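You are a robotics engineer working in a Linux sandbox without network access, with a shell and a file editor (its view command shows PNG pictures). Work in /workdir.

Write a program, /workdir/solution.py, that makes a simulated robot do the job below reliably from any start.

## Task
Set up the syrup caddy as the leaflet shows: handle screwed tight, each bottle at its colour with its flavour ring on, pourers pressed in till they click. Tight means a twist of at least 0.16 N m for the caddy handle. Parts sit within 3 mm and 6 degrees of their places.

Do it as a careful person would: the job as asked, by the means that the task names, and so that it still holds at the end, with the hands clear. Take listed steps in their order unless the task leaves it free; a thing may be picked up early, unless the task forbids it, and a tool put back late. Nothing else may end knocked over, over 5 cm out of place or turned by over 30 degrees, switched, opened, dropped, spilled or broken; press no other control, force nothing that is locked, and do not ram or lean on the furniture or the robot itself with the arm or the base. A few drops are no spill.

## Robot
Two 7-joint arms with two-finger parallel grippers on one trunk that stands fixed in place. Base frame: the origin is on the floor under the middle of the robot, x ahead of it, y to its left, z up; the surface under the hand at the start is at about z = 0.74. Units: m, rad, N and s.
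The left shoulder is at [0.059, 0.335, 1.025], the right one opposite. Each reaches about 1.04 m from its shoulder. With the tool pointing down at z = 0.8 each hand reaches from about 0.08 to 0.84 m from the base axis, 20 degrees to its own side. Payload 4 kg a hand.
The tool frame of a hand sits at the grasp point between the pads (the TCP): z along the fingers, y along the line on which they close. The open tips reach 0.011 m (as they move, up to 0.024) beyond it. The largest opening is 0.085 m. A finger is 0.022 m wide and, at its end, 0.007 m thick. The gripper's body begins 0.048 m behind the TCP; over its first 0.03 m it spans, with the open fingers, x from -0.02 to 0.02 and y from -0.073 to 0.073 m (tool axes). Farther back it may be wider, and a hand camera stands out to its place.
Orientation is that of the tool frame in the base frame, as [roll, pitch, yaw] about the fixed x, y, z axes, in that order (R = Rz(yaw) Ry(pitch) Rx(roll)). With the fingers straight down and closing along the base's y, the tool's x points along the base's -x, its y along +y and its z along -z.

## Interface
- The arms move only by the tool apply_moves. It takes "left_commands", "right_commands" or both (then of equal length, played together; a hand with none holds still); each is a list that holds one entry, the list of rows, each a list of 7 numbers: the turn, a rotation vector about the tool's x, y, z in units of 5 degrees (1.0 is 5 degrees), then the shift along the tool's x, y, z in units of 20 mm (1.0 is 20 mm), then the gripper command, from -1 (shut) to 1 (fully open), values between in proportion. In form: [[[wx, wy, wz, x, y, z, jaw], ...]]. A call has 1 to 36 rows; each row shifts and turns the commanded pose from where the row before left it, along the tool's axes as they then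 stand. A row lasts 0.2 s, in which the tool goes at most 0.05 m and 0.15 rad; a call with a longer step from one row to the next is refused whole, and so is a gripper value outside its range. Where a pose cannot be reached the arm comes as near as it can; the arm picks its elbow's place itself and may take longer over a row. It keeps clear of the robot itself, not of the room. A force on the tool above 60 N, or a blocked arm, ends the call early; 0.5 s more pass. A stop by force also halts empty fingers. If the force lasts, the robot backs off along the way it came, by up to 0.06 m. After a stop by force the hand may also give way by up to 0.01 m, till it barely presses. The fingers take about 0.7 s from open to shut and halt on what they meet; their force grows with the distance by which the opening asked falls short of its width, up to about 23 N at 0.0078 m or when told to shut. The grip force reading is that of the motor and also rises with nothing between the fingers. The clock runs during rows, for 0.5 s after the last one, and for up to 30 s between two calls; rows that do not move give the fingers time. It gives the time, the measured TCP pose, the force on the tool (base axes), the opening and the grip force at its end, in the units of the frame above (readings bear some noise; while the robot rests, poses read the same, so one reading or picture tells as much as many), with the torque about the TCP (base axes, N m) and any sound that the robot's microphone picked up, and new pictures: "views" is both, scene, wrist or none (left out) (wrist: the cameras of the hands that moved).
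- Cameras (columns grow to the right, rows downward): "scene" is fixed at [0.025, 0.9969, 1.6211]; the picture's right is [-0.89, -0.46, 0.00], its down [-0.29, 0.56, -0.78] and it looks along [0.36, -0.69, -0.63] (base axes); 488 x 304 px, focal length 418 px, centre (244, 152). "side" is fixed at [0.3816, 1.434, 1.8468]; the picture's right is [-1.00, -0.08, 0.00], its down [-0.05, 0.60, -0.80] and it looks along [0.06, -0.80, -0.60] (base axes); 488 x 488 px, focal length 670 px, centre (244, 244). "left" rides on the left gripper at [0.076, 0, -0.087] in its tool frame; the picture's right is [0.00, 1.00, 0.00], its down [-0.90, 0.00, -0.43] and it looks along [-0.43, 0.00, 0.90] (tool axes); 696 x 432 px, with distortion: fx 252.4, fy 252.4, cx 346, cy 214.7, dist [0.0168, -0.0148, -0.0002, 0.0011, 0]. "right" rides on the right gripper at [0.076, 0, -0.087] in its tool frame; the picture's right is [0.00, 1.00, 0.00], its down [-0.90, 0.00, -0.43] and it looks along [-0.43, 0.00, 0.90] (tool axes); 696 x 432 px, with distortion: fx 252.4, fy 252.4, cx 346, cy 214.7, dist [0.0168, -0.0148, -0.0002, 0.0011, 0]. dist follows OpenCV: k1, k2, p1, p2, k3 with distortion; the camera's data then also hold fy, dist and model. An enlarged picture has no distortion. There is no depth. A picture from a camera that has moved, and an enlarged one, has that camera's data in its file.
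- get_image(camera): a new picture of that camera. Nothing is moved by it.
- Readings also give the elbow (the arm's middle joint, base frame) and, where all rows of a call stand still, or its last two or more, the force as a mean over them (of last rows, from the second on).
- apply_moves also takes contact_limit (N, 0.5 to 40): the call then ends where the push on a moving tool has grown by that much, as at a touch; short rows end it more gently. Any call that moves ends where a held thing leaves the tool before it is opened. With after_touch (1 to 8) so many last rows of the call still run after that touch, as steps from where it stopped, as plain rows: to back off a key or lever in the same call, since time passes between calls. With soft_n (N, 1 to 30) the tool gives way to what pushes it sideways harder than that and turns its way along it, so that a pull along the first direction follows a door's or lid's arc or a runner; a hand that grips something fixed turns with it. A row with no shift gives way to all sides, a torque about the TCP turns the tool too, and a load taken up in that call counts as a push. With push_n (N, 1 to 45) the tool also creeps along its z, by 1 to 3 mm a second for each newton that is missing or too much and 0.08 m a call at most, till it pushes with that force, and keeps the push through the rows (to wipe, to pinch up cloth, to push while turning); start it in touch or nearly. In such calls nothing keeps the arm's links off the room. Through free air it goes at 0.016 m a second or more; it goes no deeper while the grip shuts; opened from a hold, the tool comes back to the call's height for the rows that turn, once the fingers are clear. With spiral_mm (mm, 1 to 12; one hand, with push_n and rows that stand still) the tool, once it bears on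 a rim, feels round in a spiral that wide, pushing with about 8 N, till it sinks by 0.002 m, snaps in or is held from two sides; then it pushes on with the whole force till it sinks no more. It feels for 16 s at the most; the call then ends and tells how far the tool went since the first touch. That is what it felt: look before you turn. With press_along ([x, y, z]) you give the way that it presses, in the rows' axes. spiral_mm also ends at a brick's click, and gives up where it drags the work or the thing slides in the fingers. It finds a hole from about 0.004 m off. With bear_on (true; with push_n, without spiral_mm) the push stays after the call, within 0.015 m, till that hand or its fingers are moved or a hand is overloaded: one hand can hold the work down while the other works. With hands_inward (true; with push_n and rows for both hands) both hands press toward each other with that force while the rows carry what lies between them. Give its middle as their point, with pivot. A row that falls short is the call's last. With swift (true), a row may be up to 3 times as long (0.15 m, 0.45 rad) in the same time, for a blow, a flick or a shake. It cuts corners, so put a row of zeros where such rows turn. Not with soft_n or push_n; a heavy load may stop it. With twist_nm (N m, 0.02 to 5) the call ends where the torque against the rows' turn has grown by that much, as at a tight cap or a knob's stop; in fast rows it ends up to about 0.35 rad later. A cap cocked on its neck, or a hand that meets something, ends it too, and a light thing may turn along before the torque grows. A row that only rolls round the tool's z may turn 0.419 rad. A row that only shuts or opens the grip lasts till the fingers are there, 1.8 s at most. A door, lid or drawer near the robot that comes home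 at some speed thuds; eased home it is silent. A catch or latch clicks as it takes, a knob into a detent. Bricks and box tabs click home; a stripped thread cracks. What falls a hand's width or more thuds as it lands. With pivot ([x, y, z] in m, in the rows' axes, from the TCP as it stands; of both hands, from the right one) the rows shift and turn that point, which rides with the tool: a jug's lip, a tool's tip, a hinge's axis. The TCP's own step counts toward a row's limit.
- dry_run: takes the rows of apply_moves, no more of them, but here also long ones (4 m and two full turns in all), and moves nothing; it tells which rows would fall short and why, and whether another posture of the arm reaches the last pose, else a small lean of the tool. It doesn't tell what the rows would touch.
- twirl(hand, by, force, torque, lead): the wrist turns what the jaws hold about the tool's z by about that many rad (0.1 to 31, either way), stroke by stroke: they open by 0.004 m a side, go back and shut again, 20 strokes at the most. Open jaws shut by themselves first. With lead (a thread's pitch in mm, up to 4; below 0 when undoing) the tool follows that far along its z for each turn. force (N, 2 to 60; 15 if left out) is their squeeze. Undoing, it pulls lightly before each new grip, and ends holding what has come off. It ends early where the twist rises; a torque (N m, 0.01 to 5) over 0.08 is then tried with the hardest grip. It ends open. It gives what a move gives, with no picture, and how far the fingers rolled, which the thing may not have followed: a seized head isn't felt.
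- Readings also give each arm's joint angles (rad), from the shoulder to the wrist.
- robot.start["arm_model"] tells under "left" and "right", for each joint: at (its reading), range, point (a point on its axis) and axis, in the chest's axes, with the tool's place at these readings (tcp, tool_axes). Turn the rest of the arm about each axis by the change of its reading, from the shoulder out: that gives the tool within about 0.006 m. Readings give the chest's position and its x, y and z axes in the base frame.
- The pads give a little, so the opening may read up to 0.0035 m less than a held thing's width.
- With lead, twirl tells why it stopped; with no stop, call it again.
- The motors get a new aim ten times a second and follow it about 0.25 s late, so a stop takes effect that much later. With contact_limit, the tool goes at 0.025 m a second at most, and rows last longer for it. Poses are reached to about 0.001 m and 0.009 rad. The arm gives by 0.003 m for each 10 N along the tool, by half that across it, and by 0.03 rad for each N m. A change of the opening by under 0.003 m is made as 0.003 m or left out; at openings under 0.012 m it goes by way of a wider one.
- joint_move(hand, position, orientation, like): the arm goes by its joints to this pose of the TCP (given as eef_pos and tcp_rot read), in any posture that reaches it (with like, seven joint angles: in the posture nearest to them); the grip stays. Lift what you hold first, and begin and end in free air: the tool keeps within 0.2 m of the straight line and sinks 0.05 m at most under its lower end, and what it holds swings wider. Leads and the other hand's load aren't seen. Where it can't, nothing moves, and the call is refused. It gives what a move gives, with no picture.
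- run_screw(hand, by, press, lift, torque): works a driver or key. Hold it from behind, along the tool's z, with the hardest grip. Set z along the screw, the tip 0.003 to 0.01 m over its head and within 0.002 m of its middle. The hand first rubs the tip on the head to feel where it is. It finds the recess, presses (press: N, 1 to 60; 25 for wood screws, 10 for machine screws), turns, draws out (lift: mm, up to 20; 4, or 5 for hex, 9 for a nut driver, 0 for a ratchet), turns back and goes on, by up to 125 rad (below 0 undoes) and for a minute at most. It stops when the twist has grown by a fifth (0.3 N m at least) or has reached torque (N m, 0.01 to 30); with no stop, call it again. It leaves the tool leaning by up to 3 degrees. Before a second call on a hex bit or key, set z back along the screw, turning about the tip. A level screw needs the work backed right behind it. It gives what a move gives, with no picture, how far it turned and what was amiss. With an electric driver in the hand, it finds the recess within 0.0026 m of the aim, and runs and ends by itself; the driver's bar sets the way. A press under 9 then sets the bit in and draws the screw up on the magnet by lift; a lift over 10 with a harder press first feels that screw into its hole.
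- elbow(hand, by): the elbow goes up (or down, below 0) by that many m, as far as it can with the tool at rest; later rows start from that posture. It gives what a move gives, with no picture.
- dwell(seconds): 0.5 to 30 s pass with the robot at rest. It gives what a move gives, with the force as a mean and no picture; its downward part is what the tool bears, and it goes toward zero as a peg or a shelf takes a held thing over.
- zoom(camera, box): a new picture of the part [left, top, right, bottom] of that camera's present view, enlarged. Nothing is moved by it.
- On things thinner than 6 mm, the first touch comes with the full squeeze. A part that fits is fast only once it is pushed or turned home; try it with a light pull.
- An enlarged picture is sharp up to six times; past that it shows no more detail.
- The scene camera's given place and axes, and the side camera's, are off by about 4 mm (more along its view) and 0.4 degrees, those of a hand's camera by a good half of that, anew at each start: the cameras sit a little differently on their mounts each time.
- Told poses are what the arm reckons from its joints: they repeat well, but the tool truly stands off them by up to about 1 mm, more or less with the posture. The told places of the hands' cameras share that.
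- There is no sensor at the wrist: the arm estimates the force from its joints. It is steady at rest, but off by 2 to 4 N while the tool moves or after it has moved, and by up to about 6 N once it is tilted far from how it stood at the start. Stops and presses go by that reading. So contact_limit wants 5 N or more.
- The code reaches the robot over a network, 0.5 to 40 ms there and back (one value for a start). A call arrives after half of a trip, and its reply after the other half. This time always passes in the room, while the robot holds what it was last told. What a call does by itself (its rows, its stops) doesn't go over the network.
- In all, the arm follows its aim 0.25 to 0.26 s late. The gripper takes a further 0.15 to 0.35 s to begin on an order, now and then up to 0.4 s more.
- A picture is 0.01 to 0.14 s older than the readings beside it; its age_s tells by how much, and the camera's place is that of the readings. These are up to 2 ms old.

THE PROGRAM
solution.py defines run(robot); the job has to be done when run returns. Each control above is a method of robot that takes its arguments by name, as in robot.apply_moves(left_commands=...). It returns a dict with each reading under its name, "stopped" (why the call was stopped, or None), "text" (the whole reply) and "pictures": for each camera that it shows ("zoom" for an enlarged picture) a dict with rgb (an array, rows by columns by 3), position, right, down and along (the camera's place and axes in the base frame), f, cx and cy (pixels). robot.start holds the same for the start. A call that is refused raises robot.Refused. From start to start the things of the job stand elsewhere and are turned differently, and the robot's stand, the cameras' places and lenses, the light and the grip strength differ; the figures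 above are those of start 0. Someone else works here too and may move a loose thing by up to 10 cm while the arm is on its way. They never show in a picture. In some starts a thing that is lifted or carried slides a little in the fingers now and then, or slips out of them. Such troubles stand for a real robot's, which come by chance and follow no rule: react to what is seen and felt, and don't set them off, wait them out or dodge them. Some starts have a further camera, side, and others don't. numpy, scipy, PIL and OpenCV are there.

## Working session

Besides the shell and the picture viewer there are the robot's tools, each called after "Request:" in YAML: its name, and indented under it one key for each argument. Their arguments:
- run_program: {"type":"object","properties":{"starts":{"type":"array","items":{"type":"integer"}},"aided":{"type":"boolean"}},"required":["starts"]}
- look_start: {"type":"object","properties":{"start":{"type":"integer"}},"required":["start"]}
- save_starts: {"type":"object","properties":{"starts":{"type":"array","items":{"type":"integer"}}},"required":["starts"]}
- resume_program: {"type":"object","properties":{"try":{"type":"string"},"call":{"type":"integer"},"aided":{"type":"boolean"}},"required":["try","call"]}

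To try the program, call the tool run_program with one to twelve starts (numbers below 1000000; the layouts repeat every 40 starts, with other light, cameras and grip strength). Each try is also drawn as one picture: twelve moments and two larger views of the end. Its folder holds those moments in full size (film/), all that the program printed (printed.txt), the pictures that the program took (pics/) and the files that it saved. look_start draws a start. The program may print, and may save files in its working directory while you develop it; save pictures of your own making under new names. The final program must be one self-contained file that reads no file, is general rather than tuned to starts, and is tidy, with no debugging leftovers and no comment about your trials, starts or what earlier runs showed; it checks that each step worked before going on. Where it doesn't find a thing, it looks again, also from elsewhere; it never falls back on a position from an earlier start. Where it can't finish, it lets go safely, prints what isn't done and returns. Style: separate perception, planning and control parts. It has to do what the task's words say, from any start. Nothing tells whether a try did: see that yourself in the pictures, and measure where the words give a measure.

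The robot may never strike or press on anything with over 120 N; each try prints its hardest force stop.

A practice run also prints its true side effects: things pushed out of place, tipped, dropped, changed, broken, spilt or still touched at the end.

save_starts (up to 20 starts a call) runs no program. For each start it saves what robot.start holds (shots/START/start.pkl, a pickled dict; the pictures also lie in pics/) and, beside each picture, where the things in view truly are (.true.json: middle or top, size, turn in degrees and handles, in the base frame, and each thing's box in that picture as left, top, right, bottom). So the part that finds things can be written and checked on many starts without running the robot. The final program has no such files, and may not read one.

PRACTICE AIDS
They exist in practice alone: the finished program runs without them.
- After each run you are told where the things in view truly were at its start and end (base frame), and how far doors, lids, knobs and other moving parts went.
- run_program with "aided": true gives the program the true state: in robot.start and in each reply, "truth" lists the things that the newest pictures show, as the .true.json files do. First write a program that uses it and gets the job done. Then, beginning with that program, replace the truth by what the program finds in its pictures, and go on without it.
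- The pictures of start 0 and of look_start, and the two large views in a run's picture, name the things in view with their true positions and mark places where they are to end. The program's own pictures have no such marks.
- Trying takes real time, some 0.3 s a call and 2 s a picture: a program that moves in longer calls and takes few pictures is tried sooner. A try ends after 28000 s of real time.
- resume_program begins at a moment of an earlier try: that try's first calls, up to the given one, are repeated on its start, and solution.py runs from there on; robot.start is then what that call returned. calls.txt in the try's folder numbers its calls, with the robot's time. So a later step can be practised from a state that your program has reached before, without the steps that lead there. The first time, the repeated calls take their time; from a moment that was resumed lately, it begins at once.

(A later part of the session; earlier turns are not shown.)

```bash
cd /workdir; cat src/00_head.py src/10_shapes.py src/11_things.py
```

```text
"""Set up the syrup caddy: handle, bottles, flavour rings, pourers."""
import contextlib
import functools
import itertools
from dataclasses import dataclass

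import cv2
import numpy as np
from scipy.sparse.csgraph import dijkstra
from scipy.spatial.transform import Rotation


# ======================================================================================
# Geometry
# ======================================================================================

X, Y, Z = np.eye(3)
DOWN = np.diag([-1.0, 1.0, -1.0])
TABLE_Z = 0.74
rad = np.radians


def unit(v):
    v = np.asarray(v, float)
    return v / np.maximum(np.linalg.norm(v, axis=-1, keepdims=True), 1e-12)


def turn(vector):
    """Rotation matrices for rotation vectors of any leading shape."""
    vector = np.asarray(vector, float)
    return Rotation.from_rotvec(vector.reshape(-1, 3)).as_matrix().reshape(vector.shape + (3,))


def turn_vector(matrix):
    return Rotation.from_matrix(matrix.reshape(-1, 3, 3)).as_rotvec().reshape(matrix.shape[:-1])


def about(axis, angle):
    return turn(np.asarray(angle, float)[..., None] * axis)


def frame(position=(0.0, 0.0, 0.0), axes=np.eye(3)):
    """Homogeneous transforms from positions and rotation matrices."""
    position = np.asarray(position, float)
    out = np.zeros(np.broadcast_shapes(position.shape[:-1], axes.shape[:-2]) + (4, 4))
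    out[..., :3, :3], out[..., :3, 3], out[..., 3, 3] = axes, position, 1.0
    return out


def inverse(pose):
    axes = np.swapaxes(pose[..., :3, :3], -1, -2)
    return frame(-(axes @ pose[..., :3, 3:])[..., 0], axes)


def place(pose, points):
    """Points given in a frame, in that frame's parent."""
    points = np.asarray(points, float)
    if points.ndim == 1:
        return pose[..., :3, :3] @ points + pose[..., :3, 3]
    return points @ np.swapaxes(pose[..., :3, :3], -1, -2) + pose[..., None, :3, 3]


def shifted(pose, offset):
    return frame(pose[..., :3, 3] + offset, pose[..., :3, :3])


def swing_to(start, end):
    """The shortest rotation that takes one direction to another."""
    axis = np.cross(start, end)
    return turn(unit(axis) * np.arctan2(np.linalg.norm(axis), np.dot(start, end)))


def wrapped(angle):
    return (angle + np.pi) % (2 * np.pi) - np.pi


def tilt_of(pose):
    return np.arccos(np.clip(pose[..., 2, 2], -1.0, 1.0))


def heading_of(vector):
    return np.arctan2(vector[..., 1], vector[..., 0])


def gap(a, b):
    """Distance and angle between two poses."""
    angle = np.linalg.norm(turn_vector(a[:3, :3].T @ b[:3, :3]))
    return np.linalg.norm(a[:3, 3] - b[:3, 3]), angle



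class Solid:
    """A union of boxes and of (hollow) cones, each with a paint.

    A size is (half x, half y, half z, unused) for a box and (bottom radius, top radius,
    half height, bore radius) for a cone.  A style says which outlines a block shows: "full",
    "sides" (no rims), "top" (sides and upper rim), "line" (one bright thin circle) or "none".
    """

    def __init__(self, frames, sizes, cones, paints, styles):
        self.frames, self.sizes = np.asarray(frames, float), np.asarray(sizes, float)
        self.cones, self.paints, self.styles = np.asarray(cones), np.asarray(paints), np.asarray(styles)
        self.fields = self.frames, self.sizes, self.cones, self.paints, self.styles
        self.centres = self.frames[:, :3, 3]
        self.bounds = np.linalg.norm(self.sizes[:, :3], axis=1)

    @staticmethod
    def union(solids):
        return Solid(*(np.concatenate(column) for column in zip(*(s.fields for s in solids))))

    def at(self, pose):
        return Solid(pose @ self.frames, *self.fields[1:])

    def only(self, chosen):
        return Solid(*(column[chosen] for column in self.fields))

    def _local(self, points):
        return (points - self.centres[:, None]) @ self.frames[:, :3, :3]

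    def _distances(self, x, y, z):
        a, b, half, bore = self.sizes.T[:, :, None]
        cones, radius = self.cones[:, None], np.sqrt(x * x + y * y)
        wall = (a + b) / 2 + (b - a) / 2 * np.clip(z / half, -1, 1)
        u = np.where(cones, radius - wall, np.abs(x) - a)
        v = np.where(cones, bore - radius, np.abs(y) - b)
        w = np.abs(z) - half
        outside = np.sqrt(np.maximum(u, 0) ** 2 + np.maximum(v, 0) ** 2 + np.maximum(w, 0) ** 2)
        return outside + np.minimum(np.maximum(np.maximum(u, v), w), 0)

    def distances(self, points):
        """Signed distances, blocks by points."""
        return self._distances(*np.moveaxis(self._local(points), -1, 0))

    def least_gaps(self, balls, cap):
        """For sets of balls (sets, balls, x y z radius): how near each set comes, up to a cap."""
        half = np.where(self.cones[:, None], self.sizes[:, :2].max(1, keepdims=True), self.sizes[:, :2])
        extents = (np.abs(self.frames[:, :3, :3]) @ np.c_[half, self.sizes[:, 2]][..., None])[..., 0]
        low, high = (self.centres - extents).min(0), (self.centres + extents).max(0)
        near = True
        for axis in range(3):
            near = near & (np.abs(balls[..., axis] - (low + high)[axis] / 2) - balls[..., 3]
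                           < (high - low)[axis] / 2 + cap)
        gaps = np.full(balls.shape[:2], cap)
        if near.any():
            gaps[near] = self.distances(balls[near][:, :3]).min(0) - balls[near][:, 3]
        return np.minimum(gaps.min(1), cap)

    def first_hits(self, eye, rays):
        """For unit rays from an eye: how far they get, and the paint that they meet."""
        if not len(self.sizes):
            return np.full(len(rays), np.inf), np.full(len(rays), "")
        ox, oy, oz = np.moveaxis(self._local(eye[None]), -1, 0)
        dx, dy, dz = np.moveaxis(rays @ self.frames[:, :3, :3] + 1e-12, -1, 0)
        a, b, half, bore = self.sizes.T[:, :, None]
        slope, reach = (b - a) / (2 * half), []
        for radius, growth, origin, step, size in (((a + b) / 2 + slope * oz, slope * dz, ox, dx, a),
                                                   (bore, 0.0, oy, dy, b)):
            p = dx * dx + dy * dy - growth * growth + 1e-15
            q = ox * dx + oy * dy - radius * growth
            root = np.sqrt(np.maximum(q * q - p * (ox * ox + oy * oy - radius * radius), 0))
            reach += [np.where(self.cones[:, None], (s * root - q) / p, (s * size - origin) / step)
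                      for s in (-1, 1)]
        reach = np.array(reach + [(s * half - oz) / dz for s in (-1, 1)])
        met = (self._distances(ox + reach * dx, oy + reach * dy, oz + reach * dz) < 1e-6) & (reach > 0)
        reach = np.where(met, reach, np.inf).min(0)
        return reach.min(0), np.where(np.isfinite(reach.min(0)), self.paints[reach.argmin(0)], "")

    def surface(self, spacing):
        """Points on the outer faces."""
        found = []
        for pose, (a, b, half, _), is_cone in zip(self.frames, self.sizes, self.cones):
            if is_cone:
                angles = np.linspace(0, 2 * np.pi, max(6, int(7 * max(a, b) / spacing)), endpoint=False)
                z, angles = (g.ravel() for g in np.meshgrid(spread(half, spacing), angles))
                radius = (a + b) / 2 + (b - a) / 2 * z / half
                points = np.c_[radius * np.cos(angles), radius * np.sin(angles), z]
            else:
                points = np.array(list(itertools.product(*(spread(s, spacing) for s in (a, b, half)))))
                points = points[np.isclose(np.abs(points), (a, b, half)).any(1)]
            found.append(place(pose, points))
        return np.concatenate(found)


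def spread(half, spacing):
    return np.linspace(-half, half, max(2, int(round(2 * half / spacing)) + 1))


def between(half, spacing):
    steps = spread(half, spacing)
    return (steps[1:] + steps[:-1]) / 2


def box(xs, ys, zs, paint, style="full"):
    corners = np.array([xs, ys, zs], float)
    return Solid([frame(corners.mean(1))], [[*np.ptp(corners, axis=1) / 2, 0]], [False], [paint], [style])


def rod(start, end, radii, paint, style="full", bore=-1.0):
    line = np.subtract(end, start)
    pose = frame(np.add(start, end) / 2, swing_to(Z, unit(line)))
    sizes = [*np.broadcast_to(radii, 2), np.linalg.norm(line) / 2, bore]
    return Solid([pose], [sizes], [True], [paint], [style])


def cone(low, high, radii, paint, style="full", bore=-1.0, at=(0.0, 0.0)):
    return rod((*at, low), (*at, high), radii, paint, style, bore)


EDGE, LINE, FILL = range(3)


class Model:
    """The shape of a thing, the paint by which it is told, and samples of its looks."""

    def __init__(self, kind, blocks, tone, spacing, middle=0.0):
        self.kind, self.tone, self.solid = kind, tone, Solid.union(blocks)
        self.middle, self.skin = middle * Z, self.solid.surface(2 * spacing)
        self.hull = self.solid.only(np.isin(self.solid.paints, ("syrup",), invert=True)).surface(0.008)
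        self.radius = np.linalg.norm(self.skin - self.middle, axis=1).max()
        marks, sides = [], []
        for index, (pose, size, is_cone, paint, style) in enumerate(zip(*self.solid.fields)):
            sample = self._cone_marks if is_cone else self._box_marks
            marks += [(*place(pose, point), *pose[:3, :3] @ way, index, role)
                      for point, way, role in sample(size, style, spacing, paint == tone)]
            if is_cone and style in ("full", "top", "sides"):
                sides += [(index, z, side) for side in (-1, 1) for z in between(size[2], spacing)]
        self.marks, self.sides = np.array(marks), np.array(sides).reshape(-1, 3)

    @staticmethod
    def _cone_marks(size, style, spacing, toned):
        a, b, half, bore = size
        rims = {"top": [(b, half)], "full": [(a, -half), (b, half), (bore, -half), (bore, half)]}
        circles = [(*rim, EDGE) for rim in rims.get(style, [])] + [(a, 0.0, LINE)] * (style == "line")
        if toned and style in ("full", "sides"):
            circles += [((a + b) / 2, z, FILL) for z in between(half, 4 * spacing)]
            circles += [((r + max(bore, 0)) / 2, z, FILL) for r, z in ((a, -half), (b, half))]
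        for radius, z, role in circles:
            step = spacing * (2 if role == FILL else 1)
            for angle in np.arange(0.1, 2 * np.pi, step / radius) if radius > 0 else ():
                way = np.array([np.cos(angle), np.sin(angle), 0.0])
                yield radius * way + z * Z, np.cross(Z, way), role

    @staticmethod
    def _box_marks(size, style, spacing, _):
        for axis, u, v in itertools.product(range(3), (-1, 1), (-1, 1)):
            for along in between(size[axis], spacing) if style == "full" and size[axis] > spacing / 4 else ():
                point = np.roll([along, u * size[(axis + 1) % 3], v * size[(axis + 2) % 3]], axis)
                yield point, np.eye(3)[axis], EDGE

    def outline(self, eye):
        """Points, directions, blocks and roles of the samples for an eye, in the model's frame."""
        index, z, side = self.sides[:, 0].astype(int), self.sides[:, 1], self.sides[:, 2]
        poses, (a, b, half, _) = self.solid.frames[index], self.solid.sizes[index].T
        local, slope = place(inverse(poses), eye), (b - a) / (2 * half)
        cosine = ((a + b) / 2 + slope * local[:, 2]) / (np.hypot(local[:, 0], local[:, 1]) + 1e-9)
        angle = heading_of(local) + side * np.arccos(np.clip(cosine, -1, 1))
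        out = np.c_[np.cos(angle), np.sin(angle), 0 * angle]
        points = out * ((a + b) / 2 + slope * z)[:, None] + z[:, None] * Z
        points, ways = ((poses[:, :3, :3] @ v[..., None])[..., 0] for v in (points, out * slope[:, None] + Z))
        silhouettes = np.c_[points + poses[:, :3, 3], ways, index, np.full(len(index), EDGE)]
        rows = np.r_[self.marks, silhouettes[np.abs(cosine) < 1]]
        return rows[:, :3], rows[:, 3:6], rows[:, 6].astype(int), rows[:, 7].astype(int)


# ======================================================================================
# The things of the job (lengths in m; a part's frame is at its foot, z along its axis)
# ======================================================================================

FLAVOURS = ("grape", "mint", "lemon", "cherry")
CUP_PLACES = (0.096, 0.040, -0.040, -0.096)
CUP_FLOOR, CUP_RIM, STUD_TOP = 0.020, 0.044, 0.032
BOTTLE_TOP, RING_SEAT, STEM = 0.116, 0.0825, 0.017
BOARD_TOP = 0.011
HOLDERS = [(0.055, y) for y in (-0.081, -0.027, 0.027, 0.081)]
SPOUT = [(0.0, 0.0, 0.034), (-0.0004, 0.0, 0.052), (-0.0039, 0.0, 0.0625), (-0.009, 0.0, 0.0712)]


def bottle_model(flavour):
    return Model("bottle", [
                  cone(0.0, 0.0785, 0.022, "glass", "sides"),
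                  cone(0.0785, RING_SEAT, (0.022, 0.0135), "glass", "none"),
                  cone(RING_SEAT, BOTTLE_TOP - 0.001, 0.0123, "glass", "sides", bore=0.0085),
                  cone(BOTTLE_TOP - 0.001, BOTTLE_TOP, (0.0123, 0.0115), "glass", "top", bore=0.0085),
                  cone(0.0028, 0.079, 0.0198, "syrup"),
                  cone(0.0265, 0.0677, 0.0223, flavour, "sides"),
                  cone(0.0282, 0.0292, 0.0224, flavour, "line"),
                  cone(0.0650, 0.0660, 0.0224, flavour, "line")], flavour, 0.003, 0.048)


def ring_model(flavour):
    return Model("ring", [cone(0.0, 0.015, 0.0205, flavour, bore=0.013)], flavour, 0.0025, 0.0075)


def pourer_model(with_tip):
    spout = [rod(SPOUT[0], SPOUT[1], (0.0042, 0.0036), "steel", "sides"),
             rod(SPOUT[1], SPOUT[2], (0.0036, 0.003), "steel", "sides"),
             rod(SPOUT[2], SPOUT[3], (0.003, 0.0025), "steel", "top")]
    return Model("pourer", [
                  cone(0.0, 0.0014, (0.0063, 0.0077), "black"),
                  cone(0.0014, STEM, 0.0077, "black", "sides"),
                  cone(STEM, 0.0272, 0.0148, "black"),
                  cone(0.0272, 0.029, (0.0148, 0.0122), "black", "sides"),
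                  cone(0.029, 0.034, (0.012, 0.0042), "steel")] + spout[:3 if with_tip else 1],
                 "black", 0.002, 0.022)


def caddy_model():
    """Its frame is on the table under the stud; the labels lie toward -x."""
    blocks = [box((-0.05, 0.036), (-0.126, 0.126), (0.0, 0.0185), "wood"),
              cone(0.0185, STUD_TOP, 0.003, "steel")]
    for y in CUP_PLACES:
        blocks += [cone(0.0185, CUP_RIM, 0.0256, "steel", "none", 0.0228, (0.0, y)),
                   cone(CUP_RIM, CUP_RIM + 0.0001, 0.0248, "steel", "line", 0.0245, (0.0, y)),
                   box((-0.045, -0.030), (y - 0.0237, y + 0.0237), (0.0185, 0.0187), "label")]
    return Model("caddy", blocks, "label", 0.005, 0.03)


def board_model(with_holders):
    fittings = [cone(BOARD_TOP, 0.029, 0.0125, "tan", bore=0.0085, at=at) for at in HOLDERS]
    fittings = fittings if with_holders else [cone(BOARD_TOP, 0.025, 0.0025, "steel", "none")]
    return Model("board", [box((-0.1, 0.1), (-0.105, 0.105), (0.0, BOARD_TOP), "wood")] + fittings, "wood", 0.008)


def leaflet_model():
    """Its frame is at the middle of its lower edge; it leans back on a prop."""
    sheet = box((0.0, 0.002), (-0.21, 0.21), (0.0, 0.297), "white").at(frame(axes=about(Y, rad(27))))
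    return Model("leaflet", [sheet, box((0.02, 0.19), (-0.21, 0.21), (0.0, 0.03), "white", "none")], "white", 0.012)


BOTTLES = {flavour: bottle_model(flavour) for flavour in FLAVOURS}
RINGS = {flavour: ring_model(flavour) for flavour in FLAVOURS}
POURER, POURER_BODY = pourer_model(True), pourer_model(False)
HANDLE = Model("handle", [
                cone(0.0, 0.0105, 0.011, "steel"),
                cone(0.0105, 0.015, (0.011, 0.007), "steel", "sides"),
                cone(0.015, 0.126, 0.005, "steel", "sides"),
                cone(0.126, 0.132, (0.011, 0.0155), "brown", "sides"),
                cone(0.132, 0.153, 0.0155, "brown", "sides"),
                cone(0.153, 0.160, (0.0155, 0.011), "brown")], "brown", 0.003, 0.143)
CADDY, LEAFLET = caddy_model(), leaflet_model()
BOTTLE_BOARD, POURER_BOARD = board_model(False), board_model(True)


@dataclass(eq=False)
class Thing:
    """A thing on the table, and how well its model matched the pictures (0 to 1)."""

    model: Model
    pose: np.ndarray
    match: float = 0.0

    @property
    def solid(self):
        return self.model.solid.at(self.pose)

    @property
    def middle(self):
        return place(self.pose, self.model.middle)


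def tip_depth(opening):
    """How far the finger tips reach beyond the TCP."""
    return np.sqrt(0.05715**2 - (opening / 2 - 0.0053) ** 2) - 0.03238


def gripper_blocks(opening):
    """Pads, finger backs, links and palm, in the tool frame."""
    half, tip = opening / 2, tip_depth(opening)
    blocks = [box((-0.02, 0.02), (-0.04, 0.04), (-0.08, -0.05), "hand", "none")]
    for side in (-1, 1):
        blocks += [box((-0.011, 0.011), side * np.array([half, half + 0.007]), (tip - 0.0375, tip), "black"),
                   box((-0.008, 0.008), side * np.array([half + 0.007, half + 0.0135]),
                       (tip - 0.04, tip - 0.005), "black", "none"),
                   box((-0.0195, 0.0195), side * np.array([half, half + 0.032]),
                       (tip - 0.056, tip - 0.038), "black", "none"),
                   box((-0.0195, 0.0195), side * np.array([half, 0.06 + 0.3 * half]),
                       (-0.11, tip - 0.056), "hand", "none")]
    return blocks
```

```bash
cd /workdir; cat src/20_view.py src/21_find.py
```

```text
# ======================================================================================
# Perception
# ======================================================================================

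TABLE_COLOUR = np.array([0.855, 0.69, 0.463])
FULL_SCALE = 220


def ramp(value, zero, one):
    return np.clip((value - zero) / (one - zero), 0, 1)


def white_balance(rgb):
    """Channel gains that give the table top, which fills most of the picture, its own colour."""
    pixels = rgb[::3, ::3].reshape(-1, 3) / 255 + 0.01
    warm = pixels[(pixels[:, 0] > 1.3 * pixels[:, 2]) & (pixels[:, 0] < 1.5 * pixels[:, 1])]
    if len(warm) < 500:
        return np.ones(3)
    return TABLE_COLOUR / np.median(warm[warm[:, 1] > 0.75 * np.percentile(warm[:, 1], 80)], axis=0)


def tone_map(colour, tone):
    """For each pixel, from 0 to 1, how surely it has the named paint."""
    if tone == "label":
        return np.max([tone_map(colour, flavour) for flavour in FLAVOURS], axis=0)
    r, g, b = np.moveaxis(np.log(colour + 0.03), -1, 0)
    top = colour.max(-1)
    if tone == "cherry":
        return ramp(r - np.maximum(g, b) - 0.6 * np.maximum(g - b, 0), 0.4, 0.62)
    if tone == "mint":
        return ramp(g - np.maximum(r, b), 0.06, 0.25)
    if tone == "grape":
        return ramp(np.minimum(r, b) - g, 0.06, 0.24) * ramp(b - r, -0.35, -0.1)
    if tone == "lemon":
        return ramp(g - b - 1.5 * np.abs(r - g), 0.28, 0.55)
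    if tone == "black":
        return ramp(top, 0.38, 0.26) * ramp(np.ptp(colour, axis=-1), 0.10, 0.05)
    if tone == "wood":
        return ramp(colour[..., 1], 0.47, 0.38) * ramp(r - b, 0.1, 0.25) * ramp(r - g, 0.8, 0.6)
    if tone == "brown":
        return ramp(r - g, 0.33, 0.45) * ramp(g - b, 0.1, 0.25)
    return ramp(colour.min(-1), 0.5, 0.62) * ramp(r - b, 0.38, 0.25)


class View:
    """One picture as a pinhole view with balanced colours."""

    def __init__(self, picture, gain, mount=np.eye(4), hand=None):
        rgb, self.focal = picture["rgb"], picture["f"]
        self.centre = np.array([picture["cx"], picture["cy"]]) - 0.5
        if "dist" in picture:
            matrix = np.array([[self.focal, 0, self.centre[0]], [0, self.focal, self.centre[1]], [0, 0, 1]])
            rgb = cv2.undistort(rgb, matrix, np.array(picture["dist"]))
        self.colour = np.clip(rgb * (gain * FULL_SCALE / 255) + 0.5, 0, 255).astype(np.uint8)
        self.size = np.array(rgb.shape[1::-1])
        self.pose = frame(picture["position"], np.array([picture[k] for k in ("right", "down", "along")]).T) @ mount
        self.eye, self.hand = self.pose[:3, 3], hand
        self._tone, self._layers, self._free = None, {}, None

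    def project(self, points):
        local = (points - self.eye) @ self.pose[:3, :3]
        return self.centre + self.focal * local[..., :2] / np.maximum(local[..., 2:], 1e-3)

    def sees(self, points, border=3):
        pixels = self.project(points)
        return ((pixels > border) & (pixels < self.size - 1 - border)).all(-1)

    def sees_past_hand(self, points):
        """Like sees, for many points that all lie beyond the fingers."""
        if self._free is None:
            pixels = np.stack(np.meshgrid(*(np.arange(0, n + 8, 8) for n in self.size)), -1)
            rays = unit(np.dstack([(pixels - self.centre) / self.focal, np.ones(pixels.shape[:2])]))
            reach = self.hand.first_hits(self.eye, rays.reshape(-1, 3) @ self.pose[:3, :3].T)[0]
            self._free = cv2.erode(np.isinf(reach).reshape(pixels.shape[:2]).astype(np.uint8), np.ones((3, 3)))
        column, row = np.clip(self.project(points) / 8 + 0.5, 0, self.size // 8).astype(int).T
        return self.sees(points) & (self._free[row, column] > 0)

    def scale(self, point):
        """Pixels per metre at a point."""
        return self.focal / max((point - self.eye) @ self.pose[:3, 2], 0.02)

    def sample(self, tone, blur, pixels):
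        """Red, green, blue and tone at the pixels, after blurring by about so many pixels."""
        level = int(np.clip(round(np.log2(blur)), -1, 4))
        if tone != self._tone:
            tones = tone_map(cv2.GaussianBlur(self.colour, (0, 0), 0.7) * np.float32(1 / FULL_SCALE), tone)
            self._tone, self._layers = tone, {None: np.dstack([self.colour, (tones * FULL_SCALE).astype(np.uint8)])}
        if level not in self._layers:
            self._layers[level] = cv2.GaussianBlur(self._layers[None], (0, 0), 2.0**level)
        grid = np.ascontiguousarray(pixels.reshape(-1, pixels.shape[-2], 2), np.float32)
        values = cv2.remap(self._layers[level], grid, None, cv2.INTER_LINEAR, borderMode=cv2.BORDER_REPLICATE)
        return values.reshape(pixels.shape[:-1] + (4,)) * np.float32(1 / FULL_SCALE)


class Probes:
    """The visible outline points of a model in one view, and what should show at each."""

    def __init__(self, model, pose, view, around=None, stride=1):
        points, ways, blocks, roles = (a[::stride] for a in model.outline(place(inverse(pose), view.eye)))
        self.model, self.view = model, view
        world = place(pose, points)
        across = unit(np.cross(ways @ pose[:3, :3].T, world - view.eye))
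        solid = Solid.union([model.solid.at(pose)] + self._nearby(place(pose, model.middle), around))
        reach, paints = solid.only(solid.paints != "glass").first_hits(
            view.eye, unit(np.r_[world - 3e-4 * across, world + 3e-4 * across] - view.eye))
        reach, paints = reach.reshape(2, -1), paints.reshape(2, -1)
        seen = (reach.max(0) > np.linalg.norm(world - view.eye, axis=1) - 0.001) & view.sees(world)
        toned, glass = paints == model.tone, model.solid.paints[blocks] == "glass"
        seen &= toned.all(0) | (roles != FILL)
        sign = (toned[0] * 1.0 - toned[1]) * (roles == EDGE) * ~glass
        faint = glass | (paints[0] == paints[1])
        weight = np.where((sign != 0) | (roles != EDGE), 1.0, np.where(faint, 0.25, 0.6))
        self.points, self.ways, self.roles = points[seen], ways[seen], roles[seen]
        self.sign, self.weight = sign[seen], weight[seen]

    def _nearby(self, middle, around):
        solids = [s for s in (around, self.view.hand) if s is not None]
        ray = unit(middle - self.view.eye)
        return [s.only((np.linalg.norm(np.cross(s.centres - middle, ray), axis=1) < s.bounds + self.model.radius)
                       & (s.paints != "room")) for s in solids]

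    def normals(self, pose):
        """World points, their pixels and the outline's normals in the picture."""
        world = place(pose, self.points)
        pixels = self.view.project(world)
        way = unit(self.view.project(world + 1e-4 * self.ways @ pose[:3, :3].T) - pixels)
        return world, pixels, np.c_[way[:, 1], -way[:, 0]]

    def responses(self, pixels, normals, width, sharp=False):
        """From 0 to 1, how well the picture agrees with each probe at the given pixels."""
        before, on, after = (self.view.sample(self.model.tone, width / 2, pixels + k * width * normals)
                             for k in (-1, 0, 1))
        step = before - after
        contrast = np.sqrt((step[..., :3] ** 2).sum(-1))
        contrast = contrast / (contrast + (0.3 if sharp else 0.15))
        toned = self.sign * step[..., 3]
        if sharp:
            toned = contrast * ramp(toned, -0.3, 0.15)
        ridge = np.maximum((on - (before + after) / 2)[..., :3].mean(-1), 0)
        edge = np.where(self.sign != 0, toned, contrast)
        return np.choose(self.roles, [edge, ridge / (ridge + 0.08), on[..., 3] * (not sharp)])


def facing(views, point):
    return [view for view in views if view.sees(point, 6)]


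def scan(model, pose, views, width, offsets=np.zeros((1, 3)), around=None, stride=1):
    """The match, from 0 to 1, of a model at a pose shifted by each of the offsets."""
    total, count = np.zeros(len(offsets)), 1e-9
    for view in views:
        probes = Probes(model, pose, view, around, stride)
        if len(probes.points):
            world, _, normals = probes.normals(pose)
            pixels = view.project(world + offsets[:, None])
            span = max(1.3, width * view.scale(world.mean(0)))
            total += probes.responses(pixels, normals, span) @ probes.weight
            count += probes.weight.sum()
    return total / (count + 8.0 / stride)


def refine(model, pose, views, widths, spreads, around=None, prior=None):
    """Fit a pose to the pictures' edges, searching within ever smaller widths.

    The six spreads (m, rad; along the base axes, or a 6 x 6 covariance) say how far the pose
    may be from the prior one.  Each view may be a little off as a whole.
    """
    prior = pose if prior is None else prior
    stiffness = np.linalg.inv(spreads if np.ndim(spreads) == 2 else np.diag(np.square(spreads)))
    slack = np.zeros((len(views), 2))
    for width in widths:
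        all_probes = [Probes(model, pose, view, around) for view in views]
        for _ in range(2):
            pivot = place(pose, model.middle)
            away = np.r_[pivot - place(prior, model.middle), turn_vector(pose[:3, :3] @ prior[:3, :3].T)]
            rows = [_edge_rows(p, pose, pivot, width, shift) for p, shift in zip(all_probes, slack)]
            step, slack = _solve_edges(rows, views, pivot, stiffness, away, slack)
            spin = turn(step[3:])
            pose = frame(pivot + step[:3] - spin @ pivot, spin) @ pose
    return pose


def _edge_rows(probes, pose, pivot, width, shift):
    """For each probe: how its pixel follows the pose, how far off the edge is, and its trust."""
    view = probes.view
    if len(probes.points) < 5:
        return np.zeros((0, 8)), np.zeros(0), np.zeros(0), 1.0
    world, pixels, normals = probes.normals(pose)
    reach = max(2.0, width * view.scale(pivot))
    steps = np.linspace(-reach, reach, 15)
    line = pixels + shift + steps[:, None, None] * normals
    response = probes.responses(line, normals, max(1.2, reach / 3.5), sharp=True)
    best = np.clip((response * (1 - 0.35 * (steps / reach)[:, None] ** 2)).argmax(0), 1, 13)
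    low, peak, high = (response[best + k, np.arange(len(best))] for k in (-1, 0, 1))
    fraction = np.clip((high - low) / np.maximum(2 * (2 * peak - low - high), 1e-6), -0.7, 0.7)
    miss = steps[best] + fraction * (steps[1] - steps[0])
    moves = np.stack([((view.project(world + 1e-4 * axis) - pixels) * normals).sum(1) / 1e-4 for axis in np.eye(3)], 1)
    trust = probes.weight * ramp(peak, 0.06, 0.4) * (peak + 0.02 > np.maximum(low, high))
    return np.c_[moves, np.cross(world - pivot, moves), normals], miss, trust, max(0.7, reach / 4)


def _solve_edges(rows, views, pivot, stiffness, away, slack):
    """A robust least-squares step for the pose and for each view's own shift."""
    size = 6 + slack.size
    base, pull, blocks = np.zeros((size, size)), np.zeros(size), []
    base[:6, :6], pull[:6] = stiffness, -stiffness @ away
    for i, (view, (jacobian, miss, trust, noise)) in enumerate(zip(views, rows)):
        own = slice(6 + 2 * i, 8 + 2 * i)
        give = (0.002 * view.focal if len(views) > 1 else 0.01) ** -2
        base[own, own], pull[own] = give * np.eye(2), -give * slack[i]
        wide = np.zeros((len(miss), size))
        wide[:, :6], wide[:, own] = jacobian[:, :6], jacobian[:, 6:]
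        blocks.append(np.c_[wide / noise, miss / noise, trust])
    table = np.concatenate(blocks)
    jacobian, miss, trust, step = table[:, :-2], table[:, -2], table[:, -1], np.zeros(size)
    for softness in (3.0, 1.5, 1.0, 1.0):
        weight = 0.25 * trust / (1 + ((miss - jacobian @ step) / softness) ** 2) ** 2
        step = np.linalg.solve(base + (jacobian.T * weight) @ jacobian, pull + (jacobian.T * weight) @ miss)
    return step[:6], slack + step[6:].reshape(-1, 2)


PADS = Model("pads", gripper_blocks(0.085), "black", 0.001, -0.01)
FREE = (0.01, 0.01, 0.01, 0.3, 0.3, 0.3)
RESTING = (0.01, 0.01, 0.003, 0.15, 0.15, 0.3)
FLAT = (0.02, 0.02, 0.0005, 0.002, 0.002, 0.1)


def lattice(reach, step, heights=(0.0,)):
    xs, ys = (np.arange(-int(r / step + 0.5), int(r / step + 0.5) + 1) * step for r in np.broadcast_to(reach, 2))
    return np.array(list(itertools.product(xs, ys, heights)))


def camera_mount(view, tool):
    """How the camera truly sits relative to its told place, from a view of the open pads."""
    starts = lattice(0.004, 0.002, (-0.004, -0.002, 0.0, 0.002, 0.004))
    start = shifted(tool, starts[scan(PADS, tool, [view], 0.001, starts).argmax()])
    seen = refine(PADS, start, [view], (0.002, 0.001, 0.0005), [0.003] * 3 + [0.0015] * 3, prior=tool)
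    return inverse(view.pose) @ tool @ inverse(seen) @ view.pose


def judged(model, pose, views, around=None, resting=False):
    """A thing with its match; one that should rest on something loses by floating or sinking in."""
    views = facing(views, place(pose, model.middle))
    match = scan(model, pose, views, 0.0018, around=around)[0] if views else 0.0
    if resting:
        clearance = around.distances(place(pose, model.skin)).min()
        match *= 1 - 0.3 * ramp(abs(clearance), 0.002, 0.01)
    return Thing(model, pose, match)


def promising(model, guesses, views, offsets, width, around=None):
    """Each guessed pose at its best offset, with a rough match."""
    for pose in guesses:
        matches = scan(model, pose, views, width, offsets, around, stride=3)
        yield Thing(model, shifted(pose, offsets[matches.argmax()]), matches.max())


def best_of(things):
    return max(things, key=lambda thing: thing.match)


def find_fixture(model, views, centre, reach, step, heading=0.0):
    """A large thing that stands on the table within reach of a centre, turned about to a heading."""
    guesses = [frame((*centre[:2], TABLE_Z), about(Z, heading + yaw)) for yaw in rad(np.arange(-24, 25, 6))]
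    rough = best_of(promising(model, guesses, views, lattice(reach, step), 0.7 * step))
    return judged(model, refine(model, rough.pose, views, np.geomspace(step, 0.002, 4), FLAT), views)


def hot_spots(views, tone, size, points, count):
    """The points, well apart, at which the views agree that they show the tone."""
    values = np.full((len(views), len(points)), np.nan)
    for row, view in zip(values, views):
        inside = np.flatnonzero(view.sees_past_hand(points))
        if len(inside):
            pixels = np.resize(view.project(points[inside]), (len(inside) // 1000 + 1, 1000, 2))
            tones = view.sample(tone, size * view.scale(points[inside].mean(0)), pixels)[..., 3]
            row[inside] = np.sqrt(np.maximum(tones.ravel()[:len(inside)], 0))
    score = (np.nansum(values, 0) / (np.isfinite(values).sum(0) + 1)) ** 2
    spots = []
    while len(spots) < count and score.max() > 0.05:
        spots.append(points[score.argmax()])
        score[np.linalg.norm(points[:, :2] - spots[-1][:2], axis=1) < 3.8 * size] = 0
    return spots


def resting_poses(model, spot):
    """The ways in which a part whose middle is near a spot may have come to rest; upright ones first."""
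    tilts = {"ring": {0: 1, 25: 6, 90: 4}, "pourer": {0: 1, 68: 8, 90: 12, 112: 12},
             "bottle": {0: 1, 90: 12}, "handle": {0: 1, 86: 24}}[model.kind]
    for tilt, count in tilts.items():
        for k in range(count):
            axes = about(Z, 2 * np.pi * k / count) @ about(Y, rad(tilt))
            above = -((model.skin - model.middle) @ axes[2]).min()
            levels = [TABLE_Z + above] + [TABLE_Z + BOARD_TOP + above] * (tilt == 0)
            for level in levels if spot[2] < levels[-1] + 0.025 else levels[:1] + [spot[2]]:
                yield frame(np.r_[spot[:2], level] - axes @ model.middle, axes)


def find_at(model, views, spot, around, reach=0.016):
    """The best pose for a part whose coloured middle is near a spot."""
    views = [view for view in views if view.sees_past_hand(spot[None])[0]]
    views = sorted(views, key=lambda v: -v.scale(spot) * (0.4 + v.sees(spot, 0.03 * v.scale(spot))))[:4]
    if not views:
        return Thing(model, frame(spot))
    width = 0.003 if model.kind == "pourer" else 0.004
    rough = list(promising(model, resting_poses(model, spot), views[:3], lattice(reach, width), width))
    rough = [best_of(rough[:2])] + sorted(rough[2:], key=lambda thing: -thing.match)[:2]

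    def settled(pose):
        pose = refine(model, pose, views, np.geomspace(1.2 * width, 0.001, 3), RESTING, around)
        return judged(model, pose, views, around, resting=True)

    best = best_of(settled(thing.pose) for thing in rough)
    if model.kind == "bottle":
        best = best_of([best, settled(best.pose @ frame((0, 0, 0.0942), about(X, np.pi)))])
    return best


def find_parts(model, views, points, around, wanted=1):
    """The best matches for a kind of part among the points, best first."""
    size = 0.006 if model.kind == "pourer" else 0.009
    found = [find_at(model, views, spot, around) for spot in hot_spots(views, model.tone, size, points, wanted + 3)]
    distinct = []
    for thing in sorted(found, key=lambda t: -t.match):
        if all(np.linalg.norm(thing.middle - other.middle) > 0.022 for other in distinct):
            distinct.append(thing)
    return distinct


def with_spout(body, views, around):
    """A pourer's full pose, from that of its round body."""
    turns = [body.pose @ frame(axes=about(Z, angle)) for angle in rad(np.arange(0, 360, 12))]
    pose = max(turns, key=lambda pose: scan(POURER, pose, views, 0.0012, around=around)[0])
    pose = refine(POURER, pose, views, (0.002, 0.001, 0.0007), FREE, around)
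    return judged(POURER, pose, views, around)


def followed(thing, views, around):
    """A thing fitted anew near the pose that it is believed to have."""
    views = facing(views, thing.middle)
    if not views:
        return Thing(thing.model, thing.pose)
    offsets = lattice(0.006, 0.002)
    matches = scan(thing.model, thing.pose, views, 0.002, offsets, around, stride=2)
    start = shifted(thing.pose, offsets[(matches - 4 * np.linalg.norm(offsets, axis=1)).argmax()])
    if thing.model.kind not in ("handle", "bottle", "ring", "pourer"):
        spreads = FLAT
    else:
        spreads = RESTING if len(views) > 1 else (0.005, 0.005, 0.0003, 0.01, 0.01, 0.03)
    pose = refine(thing.model, start, views, (0.002, 0.001, 0.0006), spreads, around, thing.pose)
    return judged(thing.model, pose, views, around)


def levelled(thing, views, around):
    """A part that stands nearly straight on the table or a board, made to stand exactly so."""
    levels = TABLE_Z + np.array([0.0, BOARD_TOP])
    level = levels[np.abs(levels - thing.pose[2, 3]).argmin()]
    if tilt_of(thing.pose) > rad(5) or abs(level - thing.pose[2, 3]) > 0.004:
        return thing
    axes = swing_to(thing.pose[:3, 2], Z) @ thing.pose[:3, :3]
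    pose = frame(np.r_[thing.middle[:2], level], axes)
    return Thing(thing.model, refine(thing.model, pose, views, (0.0015, 0.0007), FLAT, around), thing.match)


def fit_held(model, in_hand, tool, view, around):
    """Where a held part lies in the tool's frame, and its match; it may have slid or swung."""
    believed = tool @ in_hand

    def fitted(pose, shift, swing):
        spreads = np.diag([shift, 0.0003, shift, 0.005, swing, 0.005]) ** 2
        spreads[3:, 3:] += 0.03**2 * np.outer(in_hand[:3, 2], in_hand[:3, 2])
        axes = np.kron(np.eye(2), tool[:3, :3])
        lever = np.eye(6)
        lever[:3, 3:] = np.cross(np.eye(3), place(pose, model.middle) - place(tool, 0.013 * Z)).T
        spreads = lever @ axes @ spreads @ axes.T @ lever.T
        return judged(model, refine(model, pose, [view], (0.002, 0.001, 0.0005), spreads, around), [view], around)

    best = fitted(believed, 0.001, 0.015)
    slides = np.array(list(itertools.product(np.arange(-0.012, 0.0121, 0.002), [0], np.arange(-0.006, 0.0161, 0.002))))
    swings = [tool @ frame(0.013 * Z, about(Y, angle)) @ frame(-0.013 * Z) @ in_hand
              for angle in rad([-40, -30, -20, -12, -6, 0, 6, 12, 20, 30, 40])]
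    slipped = best_of(promising(model, swings, [view], slides @ tool[:3, :3].T, 0.0015, around))
    slipped = fitted(slipped.pose, 0.003, 0.08)
    best = slipped if slipped.match > best.match + 0.04 else best
    return inverse(tool) @ best.pose, best.match


def label_order(caddy, views):
    """The flavours of the caddy's cups, read from the labels in front of them."""
    shares = np.zeros((4, 4))
    for cup, y in enumerate(CUP_PLACES):
        points = place(caddy.pose, lattice((0.004, 0.018), 0.004) + (-0.0375, y, 0.0187))
        for view in views:
            if view.sees_past_hand(points).all():
                shares[cup] += [view.sample(f, 1, view.project(points))[..., 3].mean() for f in FLAVOURS]
    order = max(itertools.permutations(range(4)), key=lambda order: np.sqrt(shares[range(4), order]).sum())
    return [FLAVOURS[i] for i in order]
```

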